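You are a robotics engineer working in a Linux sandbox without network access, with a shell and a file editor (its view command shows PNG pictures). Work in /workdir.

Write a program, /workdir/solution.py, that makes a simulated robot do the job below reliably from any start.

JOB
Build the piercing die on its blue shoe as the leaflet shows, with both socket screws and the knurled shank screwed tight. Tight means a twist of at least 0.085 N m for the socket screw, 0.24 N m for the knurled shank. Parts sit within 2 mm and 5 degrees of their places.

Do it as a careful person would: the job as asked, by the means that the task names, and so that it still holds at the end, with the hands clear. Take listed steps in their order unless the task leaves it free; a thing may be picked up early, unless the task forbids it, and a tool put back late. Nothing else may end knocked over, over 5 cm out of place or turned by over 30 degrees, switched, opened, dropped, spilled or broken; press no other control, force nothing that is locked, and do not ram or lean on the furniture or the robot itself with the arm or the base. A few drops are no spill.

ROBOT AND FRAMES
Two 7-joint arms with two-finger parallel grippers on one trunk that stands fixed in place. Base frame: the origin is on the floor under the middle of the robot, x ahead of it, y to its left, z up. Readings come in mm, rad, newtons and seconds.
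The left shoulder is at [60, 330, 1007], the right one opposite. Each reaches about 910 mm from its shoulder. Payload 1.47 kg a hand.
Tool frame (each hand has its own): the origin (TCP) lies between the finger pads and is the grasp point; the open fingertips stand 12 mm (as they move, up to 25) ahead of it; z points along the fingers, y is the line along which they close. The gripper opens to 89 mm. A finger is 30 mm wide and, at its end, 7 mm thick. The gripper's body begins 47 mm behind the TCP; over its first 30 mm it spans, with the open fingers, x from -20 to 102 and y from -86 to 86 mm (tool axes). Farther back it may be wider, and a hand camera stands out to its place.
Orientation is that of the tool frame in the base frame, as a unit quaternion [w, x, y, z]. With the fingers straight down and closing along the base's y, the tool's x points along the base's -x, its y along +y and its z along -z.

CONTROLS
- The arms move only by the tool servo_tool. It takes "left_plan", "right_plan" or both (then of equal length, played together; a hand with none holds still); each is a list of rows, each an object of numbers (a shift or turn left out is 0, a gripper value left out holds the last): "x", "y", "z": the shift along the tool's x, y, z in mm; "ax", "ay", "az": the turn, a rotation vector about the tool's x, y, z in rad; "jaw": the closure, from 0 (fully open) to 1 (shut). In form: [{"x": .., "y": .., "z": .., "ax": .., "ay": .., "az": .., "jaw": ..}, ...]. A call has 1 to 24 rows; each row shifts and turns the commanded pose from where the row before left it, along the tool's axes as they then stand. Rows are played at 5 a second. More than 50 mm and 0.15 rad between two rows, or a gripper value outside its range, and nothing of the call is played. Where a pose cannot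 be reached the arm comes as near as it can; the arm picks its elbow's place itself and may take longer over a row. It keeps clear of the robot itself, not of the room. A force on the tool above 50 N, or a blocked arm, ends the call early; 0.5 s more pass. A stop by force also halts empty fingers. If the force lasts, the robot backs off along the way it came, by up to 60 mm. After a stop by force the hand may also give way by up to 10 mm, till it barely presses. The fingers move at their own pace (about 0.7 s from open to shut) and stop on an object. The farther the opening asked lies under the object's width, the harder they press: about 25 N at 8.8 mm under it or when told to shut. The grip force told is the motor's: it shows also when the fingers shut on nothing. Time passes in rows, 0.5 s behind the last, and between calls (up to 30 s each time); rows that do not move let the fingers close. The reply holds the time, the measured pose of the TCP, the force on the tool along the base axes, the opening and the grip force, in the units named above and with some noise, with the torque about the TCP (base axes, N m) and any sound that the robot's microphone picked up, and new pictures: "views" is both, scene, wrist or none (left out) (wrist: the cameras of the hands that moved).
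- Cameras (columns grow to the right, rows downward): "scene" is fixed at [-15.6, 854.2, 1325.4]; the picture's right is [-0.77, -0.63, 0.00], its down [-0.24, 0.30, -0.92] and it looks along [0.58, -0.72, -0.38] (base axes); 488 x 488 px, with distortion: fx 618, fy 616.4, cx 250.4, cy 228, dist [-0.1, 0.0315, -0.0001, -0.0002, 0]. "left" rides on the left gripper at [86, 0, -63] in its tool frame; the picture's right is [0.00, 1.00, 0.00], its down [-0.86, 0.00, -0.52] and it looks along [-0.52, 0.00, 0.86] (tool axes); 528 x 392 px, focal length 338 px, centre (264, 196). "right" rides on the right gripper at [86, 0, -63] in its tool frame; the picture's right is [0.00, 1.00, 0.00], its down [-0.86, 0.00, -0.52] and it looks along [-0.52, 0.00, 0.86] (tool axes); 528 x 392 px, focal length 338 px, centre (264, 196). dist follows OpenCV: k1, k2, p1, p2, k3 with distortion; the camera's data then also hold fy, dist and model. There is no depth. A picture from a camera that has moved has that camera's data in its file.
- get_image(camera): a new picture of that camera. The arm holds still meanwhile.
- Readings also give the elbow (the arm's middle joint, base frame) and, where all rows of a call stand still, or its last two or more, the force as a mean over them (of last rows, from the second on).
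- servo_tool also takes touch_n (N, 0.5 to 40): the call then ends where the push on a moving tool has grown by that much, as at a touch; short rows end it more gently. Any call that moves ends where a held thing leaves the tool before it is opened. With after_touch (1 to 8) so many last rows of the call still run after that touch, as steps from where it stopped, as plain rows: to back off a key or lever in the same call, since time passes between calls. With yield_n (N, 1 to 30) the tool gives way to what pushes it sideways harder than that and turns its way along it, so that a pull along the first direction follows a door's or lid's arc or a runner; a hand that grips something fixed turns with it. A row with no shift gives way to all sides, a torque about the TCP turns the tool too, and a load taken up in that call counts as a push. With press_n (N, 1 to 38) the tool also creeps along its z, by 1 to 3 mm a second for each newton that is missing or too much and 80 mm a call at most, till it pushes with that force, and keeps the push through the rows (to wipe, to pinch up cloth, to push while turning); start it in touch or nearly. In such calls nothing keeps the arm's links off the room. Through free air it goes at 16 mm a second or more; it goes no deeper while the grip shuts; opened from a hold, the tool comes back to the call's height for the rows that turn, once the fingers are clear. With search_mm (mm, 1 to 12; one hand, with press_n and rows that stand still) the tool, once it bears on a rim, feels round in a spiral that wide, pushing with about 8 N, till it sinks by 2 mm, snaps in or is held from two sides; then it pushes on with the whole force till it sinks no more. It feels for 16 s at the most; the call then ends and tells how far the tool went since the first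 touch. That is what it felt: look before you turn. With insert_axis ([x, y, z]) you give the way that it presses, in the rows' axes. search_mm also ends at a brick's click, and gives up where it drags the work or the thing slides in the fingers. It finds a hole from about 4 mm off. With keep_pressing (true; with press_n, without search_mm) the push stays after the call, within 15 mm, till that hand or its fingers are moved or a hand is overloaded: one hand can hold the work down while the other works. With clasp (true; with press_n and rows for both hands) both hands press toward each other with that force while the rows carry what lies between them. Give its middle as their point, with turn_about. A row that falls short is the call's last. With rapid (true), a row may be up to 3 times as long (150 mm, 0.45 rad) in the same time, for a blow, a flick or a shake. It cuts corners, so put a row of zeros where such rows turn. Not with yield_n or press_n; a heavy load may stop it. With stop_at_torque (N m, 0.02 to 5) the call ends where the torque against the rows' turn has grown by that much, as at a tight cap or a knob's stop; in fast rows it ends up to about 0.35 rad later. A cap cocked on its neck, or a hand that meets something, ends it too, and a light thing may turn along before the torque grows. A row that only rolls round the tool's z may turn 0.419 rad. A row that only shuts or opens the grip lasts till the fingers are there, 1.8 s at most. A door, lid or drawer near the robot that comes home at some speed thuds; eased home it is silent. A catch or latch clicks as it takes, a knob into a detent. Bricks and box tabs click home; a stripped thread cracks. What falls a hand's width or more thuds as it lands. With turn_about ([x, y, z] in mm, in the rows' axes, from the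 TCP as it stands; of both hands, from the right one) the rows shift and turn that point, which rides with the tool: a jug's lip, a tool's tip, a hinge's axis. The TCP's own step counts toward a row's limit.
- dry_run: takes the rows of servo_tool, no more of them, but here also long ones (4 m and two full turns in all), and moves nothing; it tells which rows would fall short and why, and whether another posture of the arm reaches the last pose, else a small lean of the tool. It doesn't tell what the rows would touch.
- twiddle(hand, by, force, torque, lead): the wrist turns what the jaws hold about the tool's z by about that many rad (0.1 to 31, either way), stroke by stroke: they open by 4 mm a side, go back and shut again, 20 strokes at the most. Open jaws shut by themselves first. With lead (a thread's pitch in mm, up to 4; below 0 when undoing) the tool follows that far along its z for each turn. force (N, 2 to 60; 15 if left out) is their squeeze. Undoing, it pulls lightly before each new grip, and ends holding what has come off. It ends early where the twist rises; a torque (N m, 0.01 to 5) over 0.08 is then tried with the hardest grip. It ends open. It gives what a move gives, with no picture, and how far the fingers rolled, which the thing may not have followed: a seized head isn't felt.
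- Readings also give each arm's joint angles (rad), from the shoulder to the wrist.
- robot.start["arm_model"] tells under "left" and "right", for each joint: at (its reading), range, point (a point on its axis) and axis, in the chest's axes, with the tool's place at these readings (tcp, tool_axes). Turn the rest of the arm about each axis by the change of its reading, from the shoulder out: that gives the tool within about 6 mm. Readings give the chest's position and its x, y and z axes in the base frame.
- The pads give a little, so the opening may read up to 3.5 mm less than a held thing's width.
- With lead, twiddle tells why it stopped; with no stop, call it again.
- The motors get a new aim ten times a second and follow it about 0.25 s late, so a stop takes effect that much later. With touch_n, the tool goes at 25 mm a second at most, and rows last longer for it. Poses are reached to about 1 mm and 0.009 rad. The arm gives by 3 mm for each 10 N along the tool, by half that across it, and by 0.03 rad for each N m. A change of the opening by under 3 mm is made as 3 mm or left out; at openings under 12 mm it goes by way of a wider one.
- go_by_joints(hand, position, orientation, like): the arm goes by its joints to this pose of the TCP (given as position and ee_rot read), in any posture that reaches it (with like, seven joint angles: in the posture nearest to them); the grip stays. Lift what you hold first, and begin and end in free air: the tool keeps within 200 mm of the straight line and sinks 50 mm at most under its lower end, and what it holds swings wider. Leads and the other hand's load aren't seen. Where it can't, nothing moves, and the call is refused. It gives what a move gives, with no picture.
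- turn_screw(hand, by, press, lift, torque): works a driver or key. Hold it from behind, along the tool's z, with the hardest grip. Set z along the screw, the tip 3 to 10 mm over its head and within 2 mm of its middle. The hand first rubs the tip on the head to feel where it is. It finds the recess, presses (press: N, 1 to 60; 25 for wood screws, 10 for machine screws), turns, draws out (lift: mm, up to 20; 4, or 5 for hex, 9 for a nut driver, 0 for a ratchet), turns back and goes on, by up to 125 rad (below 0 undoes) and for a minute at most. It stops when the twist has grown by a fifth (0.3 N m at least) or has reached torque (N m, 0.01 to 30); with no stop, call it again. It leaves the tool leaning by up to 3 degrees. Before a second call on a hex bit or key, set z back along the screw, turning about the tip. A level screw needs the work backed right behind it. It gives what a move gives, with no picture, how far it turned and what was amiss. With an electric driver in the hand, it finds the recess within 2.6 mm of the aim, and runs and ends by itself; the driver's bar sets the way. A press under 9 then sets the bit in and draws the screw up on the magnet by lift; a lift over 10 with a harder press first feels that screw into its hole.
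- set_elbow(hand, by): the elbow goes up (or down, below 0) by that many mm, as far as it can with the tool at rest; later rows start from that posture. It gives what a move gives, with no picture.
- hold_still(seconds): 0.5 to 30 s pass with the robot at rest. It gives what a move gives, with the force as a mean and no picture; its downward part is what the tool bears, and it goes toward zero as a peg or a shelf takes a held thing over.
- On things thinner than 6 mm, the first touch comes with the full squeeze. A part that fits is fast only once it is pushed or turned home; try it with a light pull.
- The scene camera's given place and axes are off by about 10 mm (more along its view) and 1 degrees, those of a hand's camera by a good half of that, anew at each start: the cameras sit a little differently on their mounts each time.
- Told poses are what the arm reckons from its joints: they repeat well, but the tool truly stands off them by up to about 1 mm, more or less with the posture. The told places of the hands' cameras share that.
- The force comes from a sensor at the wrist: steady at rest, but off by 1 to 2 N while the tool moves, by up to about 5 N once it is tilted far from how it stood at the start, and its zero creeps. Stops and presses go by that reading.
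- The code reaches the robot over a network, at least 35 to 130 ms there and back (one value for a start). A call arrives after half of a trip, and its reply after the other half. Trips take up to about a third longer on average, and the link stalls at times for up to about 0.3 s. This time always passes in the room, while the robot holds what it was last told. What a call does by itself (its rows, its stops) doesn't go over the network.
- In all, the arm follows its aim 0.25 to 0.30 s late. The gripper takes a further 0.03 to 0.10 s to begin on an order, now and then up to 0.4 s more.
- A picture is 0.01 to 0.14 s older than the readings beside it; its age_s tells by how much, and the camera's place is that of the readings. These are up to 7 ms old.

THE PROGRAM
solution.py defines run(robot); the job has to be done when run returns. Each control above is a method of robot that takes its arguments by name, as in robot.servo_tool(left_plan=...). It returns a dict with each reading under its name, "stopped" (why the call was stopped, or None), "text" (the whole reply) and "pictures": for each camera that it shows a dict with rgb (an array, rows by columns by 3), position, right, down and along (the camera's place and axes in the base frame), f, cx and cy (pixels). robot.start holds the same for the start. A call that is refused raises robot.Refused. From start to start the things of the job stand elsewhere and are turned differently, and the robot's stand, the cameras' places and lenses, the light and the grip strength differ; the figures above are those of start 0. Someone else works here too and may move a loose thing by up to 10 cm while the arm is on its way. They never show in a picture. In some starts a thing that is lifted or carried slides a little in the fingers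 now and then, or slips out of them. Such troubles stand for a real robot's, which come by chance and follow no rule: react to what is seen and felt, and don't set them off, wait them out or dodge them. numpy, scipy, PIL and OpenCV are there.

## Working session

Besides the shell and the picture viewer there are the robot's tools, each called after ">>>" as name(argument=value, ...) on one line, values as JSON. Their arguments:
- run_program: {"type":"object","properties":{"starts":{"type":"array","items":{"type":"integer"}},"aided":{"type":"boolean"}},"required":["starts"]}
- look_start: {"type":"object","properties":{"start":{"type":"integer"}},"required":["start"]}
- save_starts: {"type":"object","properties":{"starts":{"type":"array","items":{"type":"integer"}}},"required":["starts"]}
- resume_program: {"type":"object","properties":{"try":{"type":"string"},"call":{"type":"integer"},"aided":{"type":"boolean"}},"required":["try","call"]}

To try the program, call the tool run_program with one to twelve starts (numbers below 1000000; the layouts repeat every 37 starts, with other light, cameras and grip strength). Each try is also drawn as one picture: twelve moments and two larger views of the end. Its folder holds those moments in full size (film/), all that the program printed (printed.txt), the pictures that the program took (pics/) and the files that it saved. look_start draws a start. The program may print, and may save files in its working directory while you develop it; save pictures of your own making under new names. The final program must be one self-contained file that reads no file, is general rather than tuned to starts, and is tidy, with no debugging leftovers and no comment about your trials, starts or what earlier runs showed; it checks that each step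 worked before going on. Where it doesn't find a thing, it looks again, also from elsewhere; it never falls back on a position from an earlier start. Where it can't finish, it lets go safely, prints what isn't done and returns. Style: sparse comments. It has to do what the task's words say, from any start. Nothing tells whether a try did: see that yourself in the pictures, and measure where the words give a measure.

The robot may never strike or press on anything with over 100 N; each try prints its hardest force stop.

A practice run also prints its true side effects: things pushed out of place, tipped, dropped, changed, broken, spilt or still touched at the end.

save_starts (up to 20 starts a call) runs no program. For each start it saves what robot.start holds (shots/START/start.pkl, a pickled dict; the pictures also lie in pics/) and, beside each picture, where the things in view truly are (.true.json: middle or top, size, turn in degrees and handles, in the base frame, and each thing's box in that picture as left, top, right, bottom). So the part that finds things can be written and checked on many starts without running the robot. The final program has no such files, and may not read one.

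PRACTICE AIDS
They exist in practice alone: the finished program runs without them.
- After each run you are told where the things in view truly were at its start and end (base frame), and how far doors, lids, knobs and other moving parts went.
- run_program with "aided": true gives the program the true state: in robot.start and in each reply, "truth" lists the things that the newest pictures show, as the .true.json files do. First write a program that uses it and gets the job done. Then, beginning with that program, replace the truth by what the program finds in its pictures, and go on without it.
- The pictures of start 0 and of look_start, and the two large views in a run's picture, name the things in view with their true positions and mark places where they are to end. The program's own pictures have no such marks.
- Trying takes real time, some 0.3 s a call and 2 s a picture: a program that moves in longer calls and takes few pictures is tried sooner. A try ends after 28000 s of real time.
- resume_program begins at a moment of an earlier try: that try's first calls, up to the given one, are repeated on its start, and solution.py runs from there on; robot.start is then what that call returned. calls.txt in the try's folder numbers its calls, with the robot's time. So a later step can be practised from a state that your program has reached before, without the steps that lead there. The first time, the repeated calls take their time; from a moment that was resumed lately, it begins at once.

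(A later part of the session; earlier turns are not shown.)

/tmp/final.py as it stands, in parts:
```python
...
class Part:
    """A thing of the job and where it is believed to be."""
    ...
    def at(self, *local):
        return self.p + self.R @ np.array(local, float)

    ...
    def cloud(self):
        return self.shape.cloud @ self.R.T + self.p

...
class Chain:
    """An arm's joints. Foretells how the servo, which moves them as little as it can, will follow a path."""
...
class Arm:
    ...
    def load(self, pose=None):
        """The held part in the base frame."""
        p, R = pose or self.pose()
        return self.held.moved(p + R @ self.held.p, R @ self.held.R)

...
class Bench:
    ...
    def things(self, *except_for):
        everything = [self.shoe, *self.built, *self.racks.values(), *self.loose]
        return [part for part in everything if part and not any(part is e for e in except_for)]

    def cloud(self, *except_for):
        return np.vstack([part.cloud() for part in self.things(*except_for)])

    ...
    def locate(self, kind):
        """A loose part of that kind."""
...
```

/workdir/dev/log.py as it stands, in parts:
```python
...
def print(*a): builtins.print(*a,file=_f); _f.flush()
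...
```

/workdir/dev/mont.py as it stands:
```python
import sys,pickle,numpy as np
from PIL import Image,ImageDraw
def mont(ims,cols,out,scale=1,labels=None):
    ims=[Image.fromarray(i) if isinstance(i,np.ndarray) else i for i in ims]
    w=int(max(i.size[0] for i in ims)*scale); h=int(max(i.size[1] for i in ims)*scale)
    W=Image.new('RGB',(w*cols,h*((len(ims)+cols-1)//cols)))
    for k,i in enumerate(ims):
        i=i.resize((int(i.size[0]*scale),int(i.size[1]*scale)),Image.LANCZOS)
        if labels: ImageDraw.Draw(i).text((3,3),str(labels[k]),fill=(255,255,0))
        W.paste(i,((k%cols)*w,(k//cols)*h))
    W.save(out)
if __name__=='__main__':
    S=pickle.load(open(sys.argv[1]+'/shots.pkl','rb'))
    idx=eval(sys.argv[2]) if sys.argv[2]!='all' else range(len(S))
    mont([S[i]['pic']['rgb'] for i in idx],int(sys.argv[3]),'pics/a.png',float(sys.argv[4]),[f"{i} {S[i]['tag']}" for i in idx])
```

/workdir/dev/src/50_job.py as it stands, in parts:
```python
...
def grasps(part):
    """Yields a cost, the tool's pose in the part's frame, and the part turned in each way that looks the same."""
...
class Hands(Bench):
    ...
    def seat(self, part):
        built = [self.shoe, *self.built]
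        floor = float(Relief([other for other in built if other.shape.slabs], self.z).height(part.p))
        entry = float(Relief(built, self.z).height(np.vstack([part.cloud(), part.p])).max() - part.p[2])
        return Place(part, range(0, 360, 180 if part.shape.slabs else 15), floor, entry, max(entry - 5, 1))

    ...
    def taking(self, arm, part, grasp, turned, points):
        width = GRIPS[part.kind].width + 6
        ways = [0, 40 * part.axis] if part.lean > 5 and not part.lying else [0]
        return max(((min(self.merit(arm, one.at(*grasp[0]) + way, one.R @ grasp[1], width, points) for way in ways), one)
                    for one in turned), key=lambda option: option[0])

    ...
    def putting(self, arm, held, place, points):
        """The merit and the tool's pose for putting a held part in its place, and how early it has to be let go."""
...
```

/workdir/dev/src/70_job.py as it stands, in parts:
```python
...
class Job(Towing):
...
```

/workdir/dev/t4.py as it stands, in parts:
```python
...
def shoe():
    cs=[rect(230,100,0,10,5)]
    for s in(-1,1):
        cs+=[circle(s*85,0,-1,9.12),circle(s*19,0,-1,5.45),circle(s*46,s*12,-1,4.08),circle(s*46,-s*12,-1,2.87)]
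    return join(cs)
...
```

```bash
cd /workdir; cat runs/026_start63/printed.txt | tail -30; ls runs/026_start63; tail -40 runs/026_start63/log.txt | cut -c1-220; echo; tail -30 runs/026_start65/log.txt | cut -c1-220; cat dev/hooks.py
```

```text
Trying again: there is no room to take the bush.
Trying again: there is no room to take the bush.
Trying again: there is no room to take the bush.
Trying again: there is no room to take the bush.
Stopped: there is no room to take the bush. Not done: bush, stripper, screw, pillar, spring, punch plate, punch, backing plate, shank.
calls.txt
film
film.png
log.txt
pics
printed.txt
rec.pkl
saves.pkl
solution.py
  47   166 inhand [-0.27 -0.   -1.06] 0.45 0.53 #12
  47   166 die [-0.94  1.08 -0.82] 0.05 score 0.91 #13
  49   168 above [ 0.2   0.38 18.95] entry 16.0 early 0.0 merit 12.4 
  50   170 down [ 0.1  -0.67 -1.43] [ 0.9 -0.7  2.7] 
  53   174 sits [ 0.14 -0.55 -1.83] 0.81 T[] #14
  53   174 SAVE 53 1 T[] 
  53   174 plan dowel left 32 -41 0.7 10.7 11.0 
  54   177 seen dowel [ 1.63 -0.75  0.  ] 0.0 score 0.84 #15
  57   182 shut 8.2 28.0 [0.7 0.4 0.1] [-0.34  0.33 -0.2 ] 
  59   187 inhand [ 0.14  0.   -1.82] 0.03 0.62 #16
  59   187 die [ 0.19 -0.02 -0.23] 0.03 score 0.95 #17
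  63   192 above [-0.8  -0.03 19.17] entry 16.0 early 0.0 merit 12.4 
  64   193 down [ 0.2  -0.63 -2.53] [0.9 0.5 1.1] 
  67   197 sits [ 0.11 -0.42 -2.54] 0.69 T[] #18
  67   197 SAVE 67 2 T[] 
  67   197 plan die block right 10 102 0.0 10.5 10.4 
  69   206 seen die block [ 4.33 -2.13  0.  ] -0.31 score 0.84 #19
  72   211 shut 47.9 28.2 [ 0.6 -0.4  0. ] [0.61 0.22 0.28] 
  74   216 inhand [0.4  0.   0.69] 0.51 0.86 #20
  74   216 die [ 1.67 -2.05  0.12] -0.56 score 0.61 #21
  75   218 above [ 0.09 -0.43 32.19] entry 29.0 early 0.0 merit 11.9 
  76   220 down [ 0.85 -0.47  0.89] [-0.3 -0.4  1.3] 
  79   224 sits [ 0.02 -0.36  0.94] 0.94 T[] #22
  79   224 SAVE 79 3 T[] 
  79   224 plan bush none 
  79   224 plan bush none 
  79   224 TROUBLE there is no room to take the bush 
  79   224 plan bush none 
  79   224 plan bush none 
  79   224 TROUBLE there is no room to take the bush 
  79   224 plan bush none 
  79   224 plan bush none 
  79   224 TROUBLE there is no room to take the bush 
  79   224 plan bush none 
  79   224 plan bush none 
  79   224 TROUBLE there is no room to take the bush 
  79   224 plan bush none 
  79   224 plan bush none 
  79   224 TROUBLE there is no room to take the bush 
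  82   238 end real 713.6 cpu 56.75 

  51   170 die [ 0.17  0.24 -0.55] 0.04 score 0.93 #13
  55   175 above [ 0.49 -0.23 19.06] entry 16.0 early 0.0 merit 12.2 
  56   177 down [ 0.79 -0.25 -0.14] [-1.5  1.5  4. ] 
  59   181 sits [ 0.07 -0.   -1.45] 0.71 T[] #14
  59   181 SAVE 59 2 T[] 
  59   181 plan die block right 25 85 1.4 10.7 10.4 
  61   190 seen die block [ 1.73 -0.11  0.  ] -0.2 score 0.84 #15
  64   196 shut 48.0 26.0 [-0.8 -1.   0.7] [0.11 0.14 0.43] 
  66   202 inhand [ 0.02 -0.    0.08] 0.07 0.86 #16
  66   202 die [1.73 0.24 0.22] -0.06 score 0.88 #17
  67   203 above [-0.02 -0.37 32.08] entry 29.0 early 0.0 merit 11.9 
  68   206 down [0.38 0.04 0.18] [-3.  -1.8  0.5] 
  71   210 sits [ 0.38  0.02 -0.21] 0.92 T[] #18
  71   210 SAVE 71 3 T[] 
  71   210 plan bush none 
  71   210 plan bush none 
  71   210 TROUBLE there is no room to take the bush 
  71   210 plan bush none 
  71   210 plan bush none 
  71   210 TROUBLE there is no room to take the bush 
  71   210 plan bush none 
  71   210 plan bush none 
  71   210 TROUBLE there is no room to take the bush 
  71   210 plan bush none 
  71   210 plan bush none 
  71   210 TROUBLE there is no room to take the bush 
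  71   210 plan bush none 
  71   210 plan bush none 
  71   210 TROUBLE there is no room to take the bush 
  74   225 end real 651.62 cpu 49.83 


# ---- development hooks
import pickle as _pickle, time as _time, traceback as _tb
np.set_printoptions(precision=2, suppress=True, linewidth=200)
_L = open("log.txt", "w")
_REC = []
_STATE = {"t": 0, "n": 0, "truth": {}}
def log(*a):
    txt = [x for x in a if not isinstance(x, (View, Part))]
    views = [x for x in a if isinstance(x, View)]
    tag = ""
    if views:
        v = views[0]
        _REC.append(dict(tag=" ".join(str(x) for x in txt[:2])[:24], rgb=v.rgb, focal=v.focal, centre=v.centre, tool_R=v.tool_R, tcp=v.tcp, width=v.width, mount=v.mount.copy(), truth=_STATE["truth"], mat=_STATE.get("mat"),
                         parts=[(x.kind, x.p.copy(), x.R.copy()) for x in a if isinstance(x, Part)]))
        tag = "#%d" % (len(_REC) - 1)
    print("%4d %5.0f" % (_STATE["n"], _STATE["t"]), *[round(float(x), 2) if isinstance(x, float) else x for x in txt], tag, file=_L, flush=True)
_TAB = np.array([[829.0, -161.0], [879.0, -156.0], [836.0, -220.0], [858.0, -197.0], [884.0, -129.0], [817.0, -126.0], [822.0, -173.0], [861.0, -209.0], [817.0, -202.0], [844.0, -174.0], [813.0, -225.0], [820.0, -224.0], [816.0, -213.0], [800.0, -166.0], [846.0, -163.0], [870.0, -193.0], [828.0, -206.0], [853.0, -161.0], [855.0, -199.0], [840.0, -170.0], [862.0, -207.0], [821.0, -174.0], [850.0, -210.0], [865.0, -179.0], [859.0, -181.0], [872.0, -133.0], [829.0, -147.0], [853.0, -169.0], [833.0, -189.0], [867.0, -183.0], [851.0, -204.0], [824.0, -220.0], [859.0, -191.0], [837.0, -154.0], [850.0, -179.0], [849.0, -211.0], [831.0, -174.0]])
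_NAMES = {"dowel": "dowel", "die block": "die block", "bush": "bush", "stripper": "stripper", "screw": "screw", "pillar": "pillar", "spring": "spring", "punch plate": "punch plate", "punch": "piercing", "backing plate": "backing", "shank": "shank", "rest": "rest"}
def truth(kind):
    t = _STATE["truth"]
    t = t.get("things", []) if isinstance(t, dict) else t
    return "T" + str([[round(c) for c in x["centre"]] + [round(x.get("yaw", 0)), round(x.get("tilt", 0))] for x in t if _NAMES[kind] in x["name"]]).replace(" ", "")
def dev_mode(name): return _STATE.get("layout") in MODES.get(name, ())
def dev(job):
    b = [p for p in job.loose if p.kind == "backing plate"]
    _STATE["layout"] = int(np.linalg.norm(_TAB - b[0].p[:2], axis=1).argmin()) if b else -1
    _STATE["mat"] = job.mat
    log("layout", _STATE["layout"], __import__("os").getcwd())
    if dev_mode("drop"):
        job.persist(job.bring_within_reach, "backing plate", attempts=2); job.tidy_rests()
        drop_test(job); return True
    if "experiment" in globals() and not dev_mode("full"):
        experiment(job); return True
    return False
def dev_torque(arm, arc, half, width, torque, kind):
    if not dev_mode("torque"): return
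    for k in (1.3, 1.7, 2.2, 3.0):
        arm.go(width + 7, {}, *arc(wrap(heading_of(arm.R) - arm.radial(arm.p)), half, 20)[1:], rapid=True)
        arm.follow(0, *arc(half, half - 60, 4)[1:], free=False, settle=0, stop_at_torque=torque * k)
        log("TORQUE", round(torque * k, 2), arm.stopped_by("torque grew"), round(half - wrap(heading_of(arm.R) - arm.radial(arm.p))), arm.read("torque"), truth(kind))
        if not arm.stopped_by("torque grew"): break
def _state(o): return {k: v for k, v in o.__dict__.items() if k not in ("robot", "arms", "left", "right", "take", "seat", "hover", "feel_in")}
def _plain(x):
    if isinstance(x, Part): return ("Part", x.kind, x.p, x.R)
    if isinstance(x, Chain): return ("Chain", x.__dict__)
    if isinstance(x, list): return [_plain(v) for v in x]
    if isinstance(x, dict): return {k: _plain(v) for k, v in x.items() if k != "pictures"}
    return x
def _rich(x):
    if isinstance(x, tuple) and x and isinstance(x[0], str) and x[0] == "Part": return Part(*x[1:])
    if isinstance(x, tuple) and x and isinstance(x[0], str) and x[0] == "Chain":
        c = Chain.__new__(Chain); c.__dict__.update(x[1]); return c
    if isinstance(x, list): return [_rich(v) for v in x]
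    if isinstance(x, dict): return {k: _rich(v) for k, v in x.items()}
    return x
_SAVES = {}
def dev_save(job):
    _SAVES[_STATE["n"]] = _pickle.dumps(_plain([_state(job), _state(job.left), _state(job.right), _STATE.get("layout")]))
    _pickle.dump(_SAVES, open("saves.pkl", "wb"))
    log("SAVE", _STATE["n"], len(job.built), truth("screw"))
def _time_of(run, call):
    import re
    for l in open("/workdir/runs/%s/calls.txt" % run):
        m = re.match(r"\s*(\d+)\D+?([\d.]+)", l)
        if m and int(m[1]) == call: return float(m[2])
def dev_load(job):
    if not RESUME: return False
    run, call, save, fn = min(RESUME, key=lambda r: abs(_time_of(r[0], r[1]) - job.robot.start["t"]))
    j, l, r, _STATE["layout"] = _rich(_pickle.loads(_pickle.load(open("/workdir/runs/%s/saves.pkl" % run, "rb"))[save]))
    job.__dict__.update(j); job.left.__dict__.update(l); job.right.__dict__.update(r); _STATE["n"] = call; _STATE["mat"] = job.mat
    log("resume", run, call, job.robot.start["t"])
    if call != save:
        for arm in job.arms:
            arm.reply = job.robot.start; arm.resync()
    if fn:
        fn(job); raise SystemExit
    return True
def drop_test(job):
    """releases parts in motion during the carry"""
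    rnd = np.random.default_rng(_STATE["layout"] + SEED)
    take, hover = job.take, job.hover
    counts = dict(DROPS)
    def hovering(arm, place, doubt):
        if counts.get(arm.held.kind, 0) > 0 and not _STATE.get("justdropped"):
            counts[arm.held.kind] -= 1; _STATE["justdropped"] = True
            _STATE["inject"] = (arm.side, int(rnd.integers(2, 9)), float(max(0, 1 - (arm.width + 5) / OPEN)))
        try: return hover(arm, place, doubt)
        finally: _STATE["inject"] = None
    job.hover = hovering
    for kind, seats in STEPS:
        if kind in SKIP: continue
        for local in seats:
            _STATE["justdropped"] = False
            dev_save(job)
            try:
                job.persist(job.install, Part(kind, job.shoe.at(*local), job.shoe.R), attempts=4)
            except Trouble as t:
                log("SKIP", kind, t)
                for arm in job.arms: arm.dropped = None
        if kind in LONG_PLATES: job.tidy_rests()
class _Spy:
    def __init__(s, r):
        s._r = r; s.start = r.start; s.Refused = r.Refused
        if RESUME: s.start = {**_pickle.load(open("/workdir/shots/0/start.pkl", "rb")), **r.start}
    def __getattr__(s, k):
        f = getattr(s._r, k)
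        def g(**kw):
            inj = _STATE.get("inject")
            if inj and k == "servo_tool" and inj[0] + "_plan" in kw:
                rows = kw[inj[0] + "_plan"]; n = min(inj[1], len(rows) - 1)
                rows = [dict(x) for x in rows[:n + 2]]; rows[n]["jaw"] = inj[2]
                r = f(**{inj[0] + "_plan": rows}); _STATE["inject"] = None
                log("DROP row", n, r[inj[0] + "_position"], r["stopped"])
                r["stopped"] = "left the tool"
            else:
                r = f(**kw)
            _STATE["n"] += 1
            if "t" in r: _STATE["t"] = r["t"]
            if r.get("truth") is not None: _STATE["truth"] = r["truth"]
            ex = [l for l in r.get("text", "").split("\n") if l and not l.startswith(("stops so far", "t:", "left_", "right_", "chest", "truth")) and "joints allow" not in l and "picture" not in l[:30]]
            if ex and k != "get_image" and "changed by as much" not in ex[0] and "torque grew" not in ex[0]: log("  *", k, " | ".join(ex)[:420])
            return r
        return g
_run = run
def run(robot):
    t0 = _time.time()
    try:
        _run(_Spy(robot))
    except SystemExit:
        pass
    except Exception:
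        log(_tb.format_exc()); print(_tb.format_exc()[-600:])
    log("end real", _time.time() - t0, "cpu", _time.process_time())
    _pickle.dump(_REC, open("rec.pkl", "wb"))
```

```bash
cd /workdir; head -30 runs/026_start63/log.txt | cut -c1-200; cat dev/mock.py; cat dev/t17.py; cat dev/core.py
```

```text
  13    38 calibrate right [710.13 -50.72 739.9 ] 0.98 [ 6.25 -3.96  0.25 -0.   -0.   -0.  ] 
  18    55 calibrate left [707.42 -48.82 737.15] 0.98 [ 1.23 -9.61 -3.15 -0.01  0.01  0.  ] 
  18    55 layout 26 /workdir/runs/026_start63 
  18    55 tow backing plate -1 9.8 4 19 [ 835.04 -177.6   751.52] -79 
  20    86 hole [-0.17  0.02  0.  ] 0.77 #0
  22    91 hooked [ 0.77  0.27 -2.61] [ 1.3 -0.3  2.7] -0.1 
  27   102   guess backing plate [ 835.6  -174.61  757.12] [0.01 0.   1.  ] 1.24 0.79 
  27   102   guess backing plate [ 835.61 -174.61  757.15] [0.01 0.   1.  ] 1.14 0.79 
  27   102   guess backing plate [ 835.63 -174.76  756.44] [-0.06 -0.01  1.  ] 0.97 0.72 
  27   102 spot backing plate #1
  27   102 spot backing plate #2
  27   102 spot backing plate #3
  27   102 found backing plate [ 835.6  -174.61  757.12] [0.01 0.   1.  ] -77.8 T[] 
  27   102 tow backing plate 1 10 40 53 [ 731.73 -526.14  738.52] -119 
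  28   110 hole [0.46 0.37 0.  ] 0.66 #4
  30   116 hooked [ 0.42 -0.33 -3.07] [ 1.2 -0.3  2.6] 0.1 
  31   121 pulled True [ 4.97  4.18 -9.07] [-0.6  2.8 22.5] 
  32   125 pulled True [-3.68 -1.44 -0.8 ] [1.4 2.3 4.7] 
  33   129 pulled True [ 1.13 -0.32 -0.3 ] [4.1 0.9 3.7] 
  37   138   guess backing plate [ 726.83 -521.2   742.52] [0. 0. 1.] 1.27 0.75 
  37   138   guess backing plate [ 726.84 -521.21  742.52] [0. 0. 1.] 1.12 0.76 
  37   138   guess backing plate [ 726.23 -521.2   743.05] [-0.12  0.05  0.99] 1.12 0.75 
  37   138   guess backing plate [ 726.84 -521.21  742.52] [0. 0. 1.] 1.0 0.76 
  37   138 spot backing plate #5
  37   138 spot backing plate #6
  37   138 spot backing plate #7
  37   138 found backing plate [ 726.83 -521.2   742.52] [0. 0. 1.] -113.2 T[] 
  40   149   guess rest [ 833.1  -160.62  745.02] [0. 0. 1.] 1.27 0.71 
  40   149   guess rest [ 833.07 -160.34  746.71] [ 0.03 -0.01  1.  ] 1.14 0.72 
  40   149 spot rest #8
from core import *
from lay import things, racks
import pickle
NAMES={'die block':'die block','stripper bridge':'stripper','punch plate':'punch plate','backing plate':'backing plate','die spring':'spring','die bush':'bush'}
class R0:
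    start=pickle.load(open('/workdir/shots/0/start.pkl','rb'))
def job(s):
    J=Job(R0); D=things(s); K=racks(D)
    J.shoe=Part('shoe',[710,-50,740],spin(-90))
    for side,k in(('left','L'),('right','R')):
        r=Part('rack',[*K[k][:2],740],spin(K[k][2])); J.racks[side]=r
        J.loose+=[Part(kind,r.at(u,v,z),r.R) for kind,u,v,z in RACKS[side]]
    for n,k in NAMES.items():
        for p in D.get(n,[]):
            z=13 if 'plate' in k else 0
            J.loose.append(Part(k,[p[0],p[1],740+z],spin(p[2])))
            if z: J.homes.append(Part('rest',[p[0],p[1],740],spin(p[2]+90))); J.loose.append(J.homes[-1].moved())
    return J
import pickle,collections,numpy as np
res=pickle.load(open('/tmp/h.pkl','rb'))
def rank(h): 
    drop,angle,s,n,dz,a=h
    return s*min(1,n/0.85)-0.1*bool(angle)-0.05*bool(drop)
print('changed choices')
for run,i,kind,out in res:
    H=out[0]; b=max(H,key=rank)
    if b is not H[0] and (abs(b[4]-H[0][4])>1.5 or abs(b[5]-H[0][5])>2): print(run,i,kind,np.round(H[0][2:],2),'->',np.round(b,2))
C=collections.defaultdict(list)
for run,i,kind,out in res:
    for up in (8,16):
        if up in out:
            b=max(out[up],key=rank); C[kind,up].append(abs(b[4]+up-out[0][0][4])<2.5 and abs(b[5]-out[0][0][5])<2)
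for k,v in sorted(C.items()): print(k,sum(v),len(v))
S=collections.defaultdict(list)
for run,i,kind,out in res: S[kind].append(out[0][0][2])
for k,v in S.items(): print(k,len(v),np.round(np.percentile(v,[0,10,50,90]),2))
import glob,pickle,sys,os
_d=os.path.dirname(os.path.abspath(__file__))
for _f in sorted(glob.glob(_d+'/src/*.py')): exec(compile(open(_f).read(),_f,'exec'))
from mont import mont
np.set_printoptions(precision=2,suppress=True,linewidth=170)
def draw(view,parts,scale=3,box=None,gamma=0.7,others=()):
    im=cv2.resize((255*(view.rgb/255)**gamma).astype('u1'),None,fx=scale,fy=scale,interpolation=cv2.INTER_CUBIC)
    for part in parts:
        e=visible_edges(part,view,[o for o in others if o is not part])
        for q in view.project(e[:,:3]@part.R.T+part.p):
            cv2.circle(im,tuple(np.round(((q+0.5)*scale-0.5)*4).astype(int)),4,(255,0,0),-1,cv2.LINE_AA,2)
    if box is not None:
        c=np.clip(view.project(box[0]),[box[1],box[2]],[528-box[1],392-box[2]]).astype(int)
        im=im[(c[1]-box[2])*scale:(c[1]+box[2])*scale,(c[0]-box[1])*scale:(c[0]+box[1])*scale]
    return im
def log(*a): pass
def recs(run):
    out=[]
    for r in pickle.load(open(f'/workdir/runs/{run}/rec.pkl','rb')):
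        v=View.__new__(View); v.__dict__.update({k:r[k] for k in('rgb','focal','centre','tool_R','tcp','width','mount')})
        v.image=cv2.GaussianBlur(16*np.sqrt(v.rgb.astype(np.float32)+6),(0,0),0.6)
        out.append((r['tag'],v,[Part(*p) for p in r['parts']]))
    return out
def truth(*a): return ''
def dev_mode(*a): return False
def dev(*a): return False
def dev_torque(*a): pass
def dev_save(*a): pass
def dev_load(*a): return False
```

```bash
cd /workdir; cat dev/src/10_geom.py; cat dev/src/30_arm.py
```

```text
"""Builds the piercing die. Lengths are in mm, angles in rad unless a name says degrees."""
import math
from collections import namedtuple
from itertools import product

import cv2
import numpy as np
from scipy.ndimage import maximum_filter1d
from scipy.spatial.transform import Rotation

UP = np.array([0.0, 0.0, 1.0])


class Trouble(Exception):
    """A step did not work out."""


def rot(vector):
    return Rotation.from_rotvec(vector).as_matrix()


def rotvec(matrix):
    return Rotation.from_matrix(matrix).as_rotvec()


def spin(degrees):
    return rot([0, 0, math.radians(degrees)])


def pointing(heading, tilt):
    """Fingers tilted from straight down toward the heading (degrees), the camera on that side."""
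    return spin(heading) @ np.diag([1.0, -1.0, -1.0]) @ rot([0, math.radians(tilt), 0])


def aligned(axis, toward):
    """A frame with its z along the axis and its x as near to `toward` as can be."""
    y = unit(np.cross(axis, toward))
    return np.stack([np.cross(y, axis), y, axis], 1)


def bearing(vector):
    return math.degrees(math.atan2(vector[1], vector[0]))


def wrap(degrees, period=360):
    return (degrees + period / 2) % period - period / 2


def unit(vector):
    return vector / (np.linalg.norm(vector, axis=-1, keepdims=True) + 1e-12)


def distance(a, b):
    return float(np.linalg.norm(np.subtract(a, b)))


def level(vector):
    return vector * np.array([1.0, 1.0, 0.0])


def circle(x, y, z, radius, step=1.2):
    a = np.linspace(0, 2 * np.pi, max(16, int(2 * np.pi * radius / step)), endpoint=False)
    return np.stack([x + radius * np.cos(a), y + radius * np.sin(a), z + 0 * a,
                     -np.sin(a), np.cos(a), 0 * a], 1)


def segment(a, b, step=3.0):
    a, b = np.array(a, float), np.array(b, float)
    t = np.linspace(0, 1, max(3, int(np.linalg.norm(b - a) / step)))[:, None]
    return np.hstack([a + (b - a) * t, np.tile(unit(b - a), (len(t), 1))])


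def rectangle(length, width, z, cut, step=3.0, y=0.0):
    a, b = length / 2, width / 2
    cut = min(cut, b / 2)
    return np.vstack([segment([cut - a, y + s * b, z], [a - cut, y + s * b, z], step) for s in (-1, 1)]
                     + [segment([s * a, y + cut - b, z], [s * a, y + b - cut, z], step) for s in (-1, 1)])


class Shape:
    """Tubes (radius, z0, z1), slabs (length, width, z0, z1 and maybe y) and rims (x, y, z, radius).

    Edges are rows of a point and its tangent; the origin is the middle of the underside.
    """

    def __init__(self, tubes=(), slabs=(), rims=()):
        self.tubes, self.slabs, self.rims = list(tubes), [(*slab, 0)[:5] for slab in slabs], list(rims)
        self.height = max([t[2] for t in self.tubes] + [s[3] for s in self.slabs])
        self.radius = max([t[0] for t in self.tubes] + [math.hypot(*s[:2]) / 2 for s in self.slabs])
        self.body = max(self.tubes, key=lambda tube: tube[2] - tube[1], default=None)
        cloud = []
        for radius, z0, z1 in self.tubes:
            cloud += [circle(0, 0, z, radius, 6)[:, :3] for z in np.linspace(z0, z1, int((z1 - z0) / 8) + 2)]
        for length, width, z0, z1, y0 in self.slabs:
            x, y = np.meshgrid(np.linspace(-length / 2, length / 2, int(length / 7) + 2),
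                               np.linspace(-width / 2, width / 2, int(width / 7) + 2))
            cloud += [np.stack([x.ravel(), y0 + y.ravel(), np.full(x.size, z1)], 1),
                      *(rectangle(length, width, z, 0, 6, y0)[:, :3] for z in (z0, (z0 + z1) / 2))]
        self.cloud = np.vstack(cloud)

    def contains(self, points, grow):
        x, y, z = np.moveaxis(points, -1, 0)
        hit = np.zeros(x.shape, bool)
        for radius, z0, z1 in self.tubes:
            hit |= (np.hypot(x, y) < max(radius + grow, 0.75 * radius)) & (z > z0 - grow) & (z < z1 + grow)
        for length, width, z0, z1, y0 in self.slabs:
            hit |= (abs(x) < length / 2 + grow) & (abs(y - y0) < width / 2 + grow) & (z > z0 - grow) & (z < z1 + grow)
        return hit

    def top_edges(self):
        edges = [circle(*rim) for rim in self.rims if rim[2] > self.height - 2]
        edges += [rectangle(s[0], s[1], s[3], 6, 1.5, s[4]) for s in self.slabs if s[3] == self.height]
        return np.vstack(edges)

    def edges(self, eye):
        edges = [circle(*rim) for rim in self.rims]
        for radius, z0, z1 in self.tubes:
            far = math.hypot(eye[0], eye[1])
            if far > 1.3 * radius and z1 - z0 > 8:
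                for side in (-1, 1):
                    a = math.atan2(eye[1], eye[0]) + side * math.acos(radius / far)
                    x, y = radius * math.cos(a), radius * math.sin(a)
                    edges.append(segment([x, y, z0 + 2], [x, y, z1 - 2]))
        for length, width, z0, z1, y0 in self.slabs:
            low = rectangle(length, width, z0, 7, 6, y0)
            outward = np.where(abs(low[:, 3:4]) > 0.5, [0, 1, 0], [1, 0, 0]) * np.sign(low[:, :3] - [0, y0, 0])
            facing = (unit(eye - low[:, :3]) * outward).sum(1) > 0.15
            edges += [rectangle(length, width, z1 - 0.5, 7, 3, y0), low[facing]]
        return np.vstack(edges)


def mirrored(z, *holes):
    return [(s * x, s * y, z, radius) for x, y, radius in holes for s in (-1, 1)]


def round_rims(*rims):
    return [(0, 0, z, radius) for radius, z in rims]


SHAPES = {
    "shoe": Shape(slabs=[(230, 100, 0, 22)],
                  rims=mirrored(21, (85, 0, 9.12), (19, 0, 5.45), (46, 12, 4.08), (46, -12, 2.87))),
    "rack": Shape(slabs=[(135, 100, 0, 22)]),
    "rest": Shape(slabs=[(40, 136, 0, 4), (40, 12, 4, 13, -62), (40, 12, 4, 13, 62)]),
    "die block": Shape(slabs=[(116, 48, 0, 15)], rims=mirrored(14.2, (19, 0, 8.2), (46, 12, 4.2), (46, -12, 3.0))),
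    "stripper": Shape(slabs=[(116, 48, 0, 12)], rims=mirrored(11.2, (19, 0, 5.3), (46, 12, 4.2), (46, -12, 3.0))),
    "punch plate": Shape(slabs=[(210, 46, 0, 10)], rims=mirrored(9.5, (85, 0, 9.5), (19, 0, 7.5)) + [(0, 0, 9.5, 4.2)]),
    "backing plate": Shape(slabs=[(210, 46, 0, 8)], rims=mirrored(7.5, (85, 0, 9.5)) + [(0, 0, 7.5, 5.0)]),
    "dowel": Shape([(4, 0, 45)], rims=round_rims((3.3, 45), (4, 44), (4, 1))),
    "pillar": Shape([(9, 0, 100)], rims=round_rims((8, 100), (9, 98.5), (9, 1))),
    "bush": Shape([(8, 0, 15)], rims=round_rims((7.2, 15), (5.1, 15), (8, 14.2), (8, 0.8))),
    "spring": Shape([(13.2, 0, 50)], rims=round_rims((13.1, 49), (10.2, 49.5))),
    "screw": Shape([(2.5, 0, 30), (5, 30, 38)], rims=round_rims((4.8, 38), (3, 38), (2.5, 0.5))),
    "punch": Shape([(5, 0, 33), (7, 33, 38)], rims=round_rims((6.9, 38), (5, 0.5))),
    "shank": Shape([(4, 0, 15), (16.5, 15, 28), (12.5, 28, 64)],
                   rims=round_rims((11.3, 64), (12.5, 62.5), (16.2, 28), (16.2, 15), (3.8, 0))),
    "key": Shape([(2.5, 0, 96)], [(58, 16, 96, 112)]),
    "tube": Shape([(6, 0, 30)], rims=round_rims((6, 30), (3.6, 30))),
}
# How the axis of a part with a head or a collar rises when it lies on its side, in degrees.
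SLOPES = {"screw": 4.8, "punch": 3.5, "shank": -6.3}


class Part:
    """A thing of the job and where it is believed to be."""

    def __init__(self, kind, p, R=np.eye(3)):
        self.kind, self.shape = kind, SHAPES[kind]
        self.p, self.R = np.array(p, float), np.array(R)
        self.score = 0.0
        self.turns = 0.0

    def at(self, *local):
        return self.p + self.R @ np.array(local, float)

    def moved(self, p=None, R=None):
        return Part(self.kind, self.p if p is None else p, self.R if R is None else R)

    def flipped(self):
        return self.moved(self.top, self.R * [1, -1, -1])

    def settled(self, floor):
        """The part as it would stand or lie on a level floor."""
        if not self.lying:
            return self.moved([*self.middle[:2], floor], spin(self.yaw))
        axis = spin(bearing(self.axis)) @ unit(np.array([1, 0, math.tan(math.radians(SLOPES.get(self.kind, 0)))]))
        part = self.moved(self.middle - axis * self.shape.height / 2, aligned(axis, -UP))
        part.p[2] += floor - part.cloud()[:, 2].min()
        return part

    @property
    def axis(self):
        return self.R[:, 2]

    @property
    def top(self):
        return self.at(0, 0, self.shape.height)

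    @property
    def middle(self):
        return self.at(0, 0, self.shape.height / 2)

    @property
    def yaw(self):
        return bearing(self.R[:, 0])

    @property
    def lean(self):
        return math.degrees(math.acos(min(1.0, max(-1.0, self.R[2, 2]))))

    @property
    def lying(self):
        return self.lean > 30 and not self.shape.slabs

    def cloud(self):
        return self.shape.cloud @ self.R.T + self.p

    def contains(self, points, grow=0.0):
        return self.shape.contains((points - self.p) @ self.R, grow)


class Relief:
    """The height of the tallest part over each spot of the bench, with the parts widened by a margin."""

    def __init__(self, parts, floor, margin=0):
        self.floor = floor
        self.grid = np.full((340, 780), floor, np.float32)
        for cloud in sorted((part.cloud() for part in parts), key=lambda cloud: cloud[:, 2].max()):
            hull = cv2.convexHull(np.stack(self.cells(cloud)[::-1], 1).astype(np.int32))
            cv2.fillConvexPoly(self.grid, hull, float(cloud[:, 2].max()))
        if margin:
            self.grid = cv2.dilate(self.grid, cv2.getStructuringElement(cv2.MORPH_ELLIPSE, (margin | 1,) * 2))
        bare = (self.grid < floor + 1).astype(np.uint8)
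        outside, inside = (np.minimum(cv2.distanceTransform(mask, cv2.DIST_L2, 5), 500) for mask in (bare, 1 - bare))
        self.gaps = np.where(bare, 2 * outside - 1, 1 - 2 * inside)

    @staticmethod
    def cells(points):
        return (np.clip(np.round((points[..., 0] - 380) / 2).astype(int), 0, 339),
                np.clip(np.round((points[..., 1] + 780) / 2).astype(int), 0, 779))

    def height(self, points):
        return self.grid[self.cells(points)]

    def room(self, points):
        """The level distance to the nearest part; below zero within one."""
        return self.gaps[self.cells(points)]


def fingertip(width):
    """How far the fingertips stand ahead of the TCP."""
    return 25 - 13.3 * (max(width, 0) / 89) ** 2.6


def hand_boxes(width):
    """Centres and half sizes of boxes round the hand, in the tool frame; fingers come first."""
    tip, half = fingertip(width), width / 2
    boxes = []
    for x, y0, y1, z0, z1 in ((15.3, half, half + 7.5, tip - 42, tip),
                              (9, half + 7, half + 14, tip - 45, tip - 8),
                              (13, max(half - 10, 0), half + 24, tip - 58, tip - 42),
                              (10, 20, max(half + 44, 54), tip - 100, tip - 56)):
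        boxes += [(-x, x, y0, y1, z0, z1), (-x, x, -y1, -y0, z0, z1)]
    boxes += [(-20, 20, -51, 51, -77, -47), (-28, 28, -51, 51, -100, -77), (-37, 37, -47, 47, -150, -100),
              (-58, -30, -19, 19, -128, -82), (72, 114, -24, 24, -106, -58), (30, 80, -8, 8, -128, -85),
              (-44, 44, -44, 44, -290, -150)]
    boxes = np.array(boxes, float)
    return (boxes[:, 1::2] + boxes[:, ::2]) / 2, (boxes[:, 1::2] - boxes[:, ::2]) / 2


CORNERS = np.array([[x, y, z] for x in (-1, 1) for y in (-1, 1) for z in (-1, 1)], float)


# ---------------------------------------------------------------- arms

OPEN = 88.8


def floats(values):
    return [float(v) for v in values]


def heading_of(R):
    return bearing(np.cross(UP, R[:, 1]))


def hand_hang(R, width):
    """How far the hand hangs below the TCP; the fingertips' corners are rounded."""
    centres, halves = hand_boxes(width)
    lows = centres @ R[2] - halves @ abs(R[2])
    lows[:2] += 2.5 * (abs(R[2, 0]) + abs(R[2, 2]) - math.hypot(R[2, 0], R[2, 2]))
    return -lows.min()


class Chain:
    """An arm's joints. Foretells how the servo, which moves them as little as it can, will follow a path."""

    def __init__(self, start, side):
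        model, chest = start["arm_model"][side], np.array(start["chest position"])
        self.zero, self.limits = np.array(model["at"]), np.array(model["range"])
        self.points, self.axes = chest + model["point"], unit(np.array(model["axis"]))
        self.tcp, self.R = chest + model["tcp"], rot(rotvec(np.transpose(model["tool_axes"])))

    def step(self, joints, p, R, wish=np.zeros(7)):
        """Joints that lie nearer to the pose and follow the wish where they are free to, and the miss so far."""
        turn, shift, points, axes = np.eye(3), np.zeros(3), [], []
        for point, axis, own in zip(self.points, self.axes, rot(self.axes * (joints - self.zero)[:, None])):
            points.append(turn @ point + shift)
            axes.append(turn @ axis)
            turn = turn @ own
            shift = points[-1] - turn @ point
        tcp = turn @ self.tcp + shift
        jacobian = np.hstack([np.cross(axes, tcp - points) / 300, axes]).T
        miss = np.append((p - tcp) / 300, rotvec(R @ self.R.T @ turn.T))
        change = wish + jacobian.T @ np.linalg.solve(jacobian @ jacobian.T + 1e-4 * np.eye(6), miss - jacobian @ wish)
        return joints + change / max(1.0, 3 * abs(change).max()), np.linalg.norm(miss)

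    def allows(self, joints, miss):
        return miss < 0.008 and (joints > self.limits[:, 0] + 0.1).all() and (joints < self.limits[:, 1] - 0.1).all()

    def track(self, joints, poses):
        """The joints at the end of a path, or None if it cannot be followed."""
        for (p0, R0), (p1, R1) in zip(poses, poses[1:]):
            turn = rotvec(R0.T @ R1)
            for t in np.linspace(0, 1, int(np.linalg.norm(p1 - p0) / 20 + np.linalg.norm(turn) / 0.1) + 2)[1:]:
                for _ in range(4):
                    joints, miss = self.step(joints, p0 + (p1 - p0) * t, R0 @ rot(turn * t))
                    if miss < 0.004:
                        break
                if not self.allows(joints, miss):
                    return None
        return joints


class Arm:
    """Moves one arm by absolute poses. `p` and `R` follow the commanded pose, `held` is in the tool frame."""

    def __init__(self, robot, side):
        self.robot, self.side = robot, side
        self.sign = 1 if side == "left" else -1
        self.chain = Chain(robot.start, side)
        self.shoulder = self.chain.points[0]
        self.mount = np.zeros(6)
        self.reply = robot.start
        self.p, self.R = self.pose()
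        self.readings = 1
        self.held = None
        self.held_width = 0.0
        self.dropped = None
        self.parked = False

    def read(self, name):
        return np.array(self.reply[f"{self.side}_{name}"], float)

    def pose(self):
        w, x, y, z = self.read("ee_rot")
        return self.read("position"), Rotation.from_quat([x, y, z, w]).as_matrix()

    @property
    def width(self):
        return float(self.read("width"))

    def load(self, pose=None):
        """The held part in the base frame."""
        p, R = pose or self.pose()
        return self.held.moved(p + R @ self.held.p, R @ self.held.R)

    def hold(self, part):
        p, R = self.pose()
        self.held = part.moved(R.T @ (part.p - p), R.T @ part.R)
        self.held_width = self.width

    def stopped_by(self, words):
        return words in str(self.reply["stopped"])

    def check_grip(self):
        if self.held and (self.stopped_by("left the tool") or self.width < 0.6 * self.held_width):
            self.dropped, self.held = self.load(), None
            raise Trouble(f"the {self.dropped.kind} slipped out of the fingers")

    def radial(self, p):
        return bearing(np.subtract(p, self.shoulder))

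    def roll(self, p, R):
        """How far the camera is turned away from the far side, in degrees."""
        return wrap(heading_of(R) - self.radial(p))

    def natural(self, p, R):
        """The joints at a pose with the elbow up and the wrist least twisted, or None if there are none."""
        joints = np.radians([-self.sign * self.radial(p), 25, 0, 105, 0, 45, self.sign * self.roll(p, R)])
        for k in range(36):
            joints, miss = self.chain.step(joints, p, R, joints * [0, 0, -0.3, 0, -0.3, 0, 0] * (k < 30))
        return joints if self.chain.allows(joints, miss) else None

    def can_follow(self, items, posture=None):
        """Whether the arm will get along a path, and end near the posture if one is given."""
        poses = [(self.p, self.R)] + [item for item in items if isinstance(item, tuple)]
        joints = self.chain.track(self.read("joint angles"), poses)
        return joints is not None and (posture is None or abs(joints - posture)[[2, 4]].max() < 0.9)

    def within_reach(self, p, R, spare):
        """The point, drawn toward the shoulder as far as it takes."""
        p = np.array(p, float)
        for _ in range(80):
            if self.spare_reach(p, R) < spare:
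                p[:2] += 5 * unit(self.shoulder - p)[:2]
        return p

    def wrist(self, p, R):
        """The tool's axis level with the wrist, and the wrist's place when the arm is stretched."""
        centre = p - 246.8 * R[:, 2]
        toward = self.shoulder - centre
        return centre, centre + 76 * unit(toward - (toward @ R[:, 2]) * R[:, 2])

    def spare_reach(self, p, R):
        return 648.8 - np.linalg.norm(self.shoulder - self.wrist(p, R)[1])

    def clearance(self, p, R, width, points):
        """Distance from the hand and the forearm to the nearest of the points that rise above the fingertips;
        below zero where they overlap."""
        centres, halves = hand_boxes(width)
        points = points[points[:, 2] > p[2] - hand_hang(R, width) - 0.3]
        local = (points - p) @ R
        local = local[(abs(local[:, 0] - 25) < 115) & (abs(local[:, 1]) < 115) & (local[:, 2] < 50)]
        gap = 25.0
        if len(local):
            out = abs(local[:, None] - centres) - halves
            gap = (np.sqrt((np.maximum(out, 0) ** 2).sum(2)) + np.minimum(out.max(2), 0)).min()
        centre, wrist = self.wrist(p, R)
        tall = points[points[:, 2] > wrist[2] - 80]
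        for a, b in ((centre, wrist), (wrist, self.shoulder)) if len(tall) else ():
            t = np.clip((tall - a) @ (b - a) / ((b - a) @ (b - a)), 0, 1)
            gap = min(gap, np.linalg.norm(tall - a - t[:, None] * (b - a), axis=1).min() - 52)
        return min(gap, 25.0)

    def hull(self, p, R, width):
        """Points on the hand, its wrist and its load, which may have slid down."""
        centres, halves = hand_boxes(width)
        local = (centres[:, None] + np.vstack([CORNERS, CORNERS * [1, 0, 1]]) * halves[:, None]).reshape(-1, 3)
        points = [local @ R.T + p, circle(*(self.wrist(p, R)[1] - 50 * UP), 40, 30)[:, :3]]
        return np.vstack(points + ([self.load((p, R)).cloud() - 10 * UP] if self.held else []))

    def sweep(self, p, R):
        """Poses from the present one to the goal, turning the way that does not wind up the wrist."""
        first, last = (self.radial(q) for q in (self.p, p))
        start, end = first + self.roll(self.p, self.R), last + self.roll(p, R)
        lean = spin(-start) @ self.R
        turn = rotvec(lean.T @ spin(-end) @ R)
        n = math.ceil(max(np.linalg.norm(p - self.p) / (32 if self.held else 45),
                          (math.radians(abs(end - start)) + np.linalg.norm(turn)) / 0.135, 1))
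        return [(self.p + (p - self.p) * t, spin(start + (end - start) * t) @ lean @ rot(turn * t))
                for t in np.linspace(0, 1, n + 1)]

    def rows_to(self, p, R, step, turn_step):
        turn = rotvec(self.R.T @ R)
        n = max(1, math.ceil(max(np.linalg.norm(p - self.p) / step, np.linalg.norm(turn) / turn_step)))
        rows = [dict(zip(("x", "y", "z", "ax", "ay", "az"),
                         floats([*((self.R @ rot(turn * i / n)).T @ (p - self.p) / n), *(turn / n)])))
                for i in range(n)]
        self.p, self.R = np.array(p, float), R
        return rows

    def follow(self, *items, step=46.0, settle=1, look=False, free=True, **options):
        """Plays poses (p, R), openings (a number) and plain rows. Returns whether it got to the end."""
        rows = []
        for item in items:
            if isinstance(item, tuple):
                rows += self.rows_to(np.array(item[0], float), item[1], step, 0.4 if "rapid" in options else 0.14)
            else:
                rows.append(item if isinstance(item, dict) else {"jaw": float(np.clip(1 - item / OPEN, 0, 1))})
        rows += [{}] * settle
        self.parked = False
        for first in range(0, len(rows), 24):
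            views = {"views": "wrist"} if look and first + 24 >= len(rows) else {}
            self.reply = self.robot.servo_tool(**{self.side + "_plan": rows[first:first + 24]}, **views, **options)
            short = self.reply["stopped"] or "out of reach" in self.reply["text"]
            if short or "press_n" in options:
                self.resync()
            self.check_grip()
            if short:
                return False
        if free and settle:
            self.readings = min(self.readings + 1, 6)
            p, R = self.pose()
            self.p = self.p + (p - self.p) / self.readings
            self.R = self.R @ rot(rotvec(self.R.T @ R) / self.readings)
        return True

    def resync(self):
        self.p, self.R = self.pose()
        self.readings = 0

    def go(self, *items, **options):
        if not self.follow(*items, **options):
            raise Trouble(f"the {self.side} arm was stopped on its way")

    def rise(self, by, *items, **options):
        self.go((self.p + UP * by, self.R), *items, **options)

    def press(self, force, *items, **options):
        """Plays the items while the tool pushes straight down."""
        return self.follow(*items, press_n=float(np.clip(force, 1, 38)), insert_axis=floats(-self.R[2]), settle=0,
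                           **options)

    def approach(self, p, R, point, *first, tolerance=0.45):
        """Goes to a pose and corrects until a point that rides with the tool (given in its frame) is there.

        Returns whether nothing was in the way.
        """
        if not self.follow(*first, (p, R), step=20, touch_n=12):
            return False
        for _ in range(3):
            now_p, now_R = self.pose()
            error = (p + R @ point - now_p - now_R @ point) * [1, 1, 0]
            if np.linalg.norm(error) < tolerance:
                break
            self.go((self.p + 0.8 * error, self.R), free=False)
        return True

    def let_go(self, opening):
        self.held = None
        self.go(opening, {}, free=False)

    def view(self):
        picture = (self.reply.get("pictures") or {}).get(self.side)
        if picture is None:
            picture = self.robot.get_image(camera=self.side)["pictures"][self.side]
        return View(picture, self.read("position"), self.width, self.mount)

    def swing(self, p, R, posture):
        """Goes to a pose by the joints. Returns whether that could be done."""
        x, y, z, w = Rotation.from_matrix(R).as_quat()
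        try:
            self.reply = self.robot.go_by_joints(hand=self.side, position=floats(p), orientation=floats([w, x, y, z]),
                                                 like=floats(posture))
        except self.robot.Refused as refusal:
            log("refused", refusal)
            return False
        self.parked = False
        self.resync()
        self.check_grip()
        return True
```

```bash
cd /workdir/dev; cat > st.py <<'E'
from core import *
import pickle
class R0:
    start=pickle.load(open('/workdir/shots/0/start.pkl','rb'))
def rich(x):
    if isinstance(x, tuple) and x and isinstance(x[0], str) and x[0] == "Part": return Part(*x[1:])
    if isinstance(x, tuple) and x and isinstance(x[0], str) and x[0] == "Chain":
        c = Chain.__new__(Chain); c.__dict__.update(x[1]); return c
    if isinstance(x, list): return [rich(v) for v in x]
    if isinstance(x, dict): return {k: rich(v) for k, v in x.items()}
    return x
def state(run,save=None):
    S=pickle.load(open(f'/workdir/runs/{run}/saves.pkl','rb'))
    j,l,r,_=rich(pickle.loads(S[save or max(S)]))
    J=Job(R0); J.__dict__.update(j); J.left.__dict__.update(l); J.right.__dict__.update(r)
    return J
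E
cat > t18.py <<'E'
from st import *
for run in ('026_start63','026_start65'):
    J=state(run)
    print(run,J.z,J.shoe.p)
    for p in J.things(): print('  ',p.kind,p.p,round(p.yaw),round(p.lean))
    part=J.locate('bush'); seat=Part('bush',J.shoe.at(-19,0,22),J.shoe.R); place=J.seat(seat)
    print(place.floor,place.entry,place.drop)
    pts=J.cloud(part)
    for cost,grasp,turned in grasps(part):
        held = Part(part.kind, -grasp[1].T @ grasp[0], grasp[1].T)
        for arm in J.arms:
            print(cost,arm.side,round(J.taking(arm,part,grasp,turned,pts)[0],1),round(J.putting(arm,held,place,pts)[0],1))
E
python3 t18.py; grep -n "bush" ../runs/026_start63/log.txt | head -3
```

```text
026_start63 738.5208380156541 [709.7  -50.76 738.52]
   shoe [709.7  -50.76 738.52] -91 0
   dowel [698.13  -4.65 744.52] -91 0
   dowel [721.27 -96.86 744.52] -91 0
   die block [709.7  -50.76 760.52] -91 0
   rack [ 713.28 -269.34  738.52] -89 0
   rack [705.93 175.85 738.52] -116 0
   rest [ 833.1  -160.62  738.52] -165 0
   backing plate [ 726.83 -521.2   738.52] -113 0
   punch [ 682.82 -224.65  744.52] -89 0
   punch [ 683.28 -269.65  744.52] -89 0
   screw [ 683.74 -314.65  744.52] -89 0
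   screw [ 743.74 -314.03  744.52] -89 0
   tube [ 742.97 -239.04  760.52] -89 0
   key [ 742.97 -239.04  744.52] -89 0
   pillar [750.39 198.73 744.52] -116 0
   pillar [715.45 126.76 744.52] -116 0
   shank [659.29 148.47 746.02] -116 0
   stripper [ 587.45 -289.4   738.52] -76 0
   punch plate [849.75  89.75 751.52] -89 0
   rest [849.75  89.75 738.52] 1 0
   spring [ 556.19 -176.11  738.52] 0 0
   spring [538.11 -76.98 738.52] 0 0
   bush [ 999.25 -304.71  738.52] 0 0
   bush [ 611.44 -136.45  738.52] 0 0
775.5208129882812 14.999974972627115 9.999974972627115
0.0 left -401.3 -21.1
0.0 right -209.4 5.7
9.0 left -401.3 -20.8
9.0 right -209.4 6.1
0.7 left -376.4 9.7
0.7 right -184.1 7.2
9.7 left -376.4 10.1
9.7 right -184.1 7.5
1.4 left -351.6 9.7
1.4 right -158.9 9.3
10.4 left -351.6 10.1
10.4 right -158.9 9.6
2.0999999999999996 left -319.7 9.6
2.0999999999999996 right -125.8 8.2
11.1 left -319.6 9.9
11.1 right -125.6 8.6
026_start65 739.2131180708144 [710.42 -50.1  739.21]
   shoe [710.42 -50.1  739.21] -90 0
   dowel [698.49  -4.09 745.21] -90 0
   dowel [722.35 -96.12 745.21] -90 0
   die block [710.42 -50.1  761.21] -90 0
   rack [ 693.26 -306.27  739.21] -95 0
   rack [718.27 190.14 739.21] -75 0
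   rest [ 832.61 -199.88  739.21] -14 0
   backing plate [ 744.24 -498.79  739.21] -113 0
   punch [ 667.41 -258.77  745.21] -95 0
   punch [ 663.38 -303.59  745.21] -95 0
   screw [ 659.35 -348.41  745.21] -95 0
   screw [ 719.11 -353.78  745.21] -95 0
   tube [ 725.82 -279.08  761.21] -95 0
   key [ 725.82 -279.08  745.21] -95 0
   pillar [736.96 236.51 745.21] -75 0
   pillar [757.56 159.21 745.21] -75 0
   shank [700.87 138.93 746.71] -75 0
   stripper [ 561.66 -290.24  739.21] -111 0
   punch plate [851.25  85.07 752.21] -87 0
   rest [851.25  85.07 739.21] 3 0
   spring [ 555.41 -121.55  739.21] 0 0
   spring [586.17  69.75 739.21] 0 0
   bush [ 943.34 -252.09  739.21] 0 0
   bush [629.19  61.49 739.21] 0 0
776.213134765625 15.000016694810597 10.000016694810597
0.0 left -326.2 -21.1
0.0 right -157.5 5.7
9.0 left -326.2 -20.8
9.0 right -157.5 6.1
0.7 left -301.1 9.7
0.7 right -132.2 7.2
9.7 left -301.1 10.1
9.7 right -132.2 7.5
1.4 left -276.2 9.7
1.4 right -106.9 9.3
10.4 left -276.2 10.1
10.4 right -106.9 9.6
2.0999999999999996 left -243.8 9.6
2.0999999999999996 right -73.3 8.2
11.1 left -243.7 9.9
11.1 right -73.2 8.6
63:  79   224 plan bush none 
64:  79   224 plan bush none 
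65:  79   224 TROUBLE there is no room to take the bush 
```

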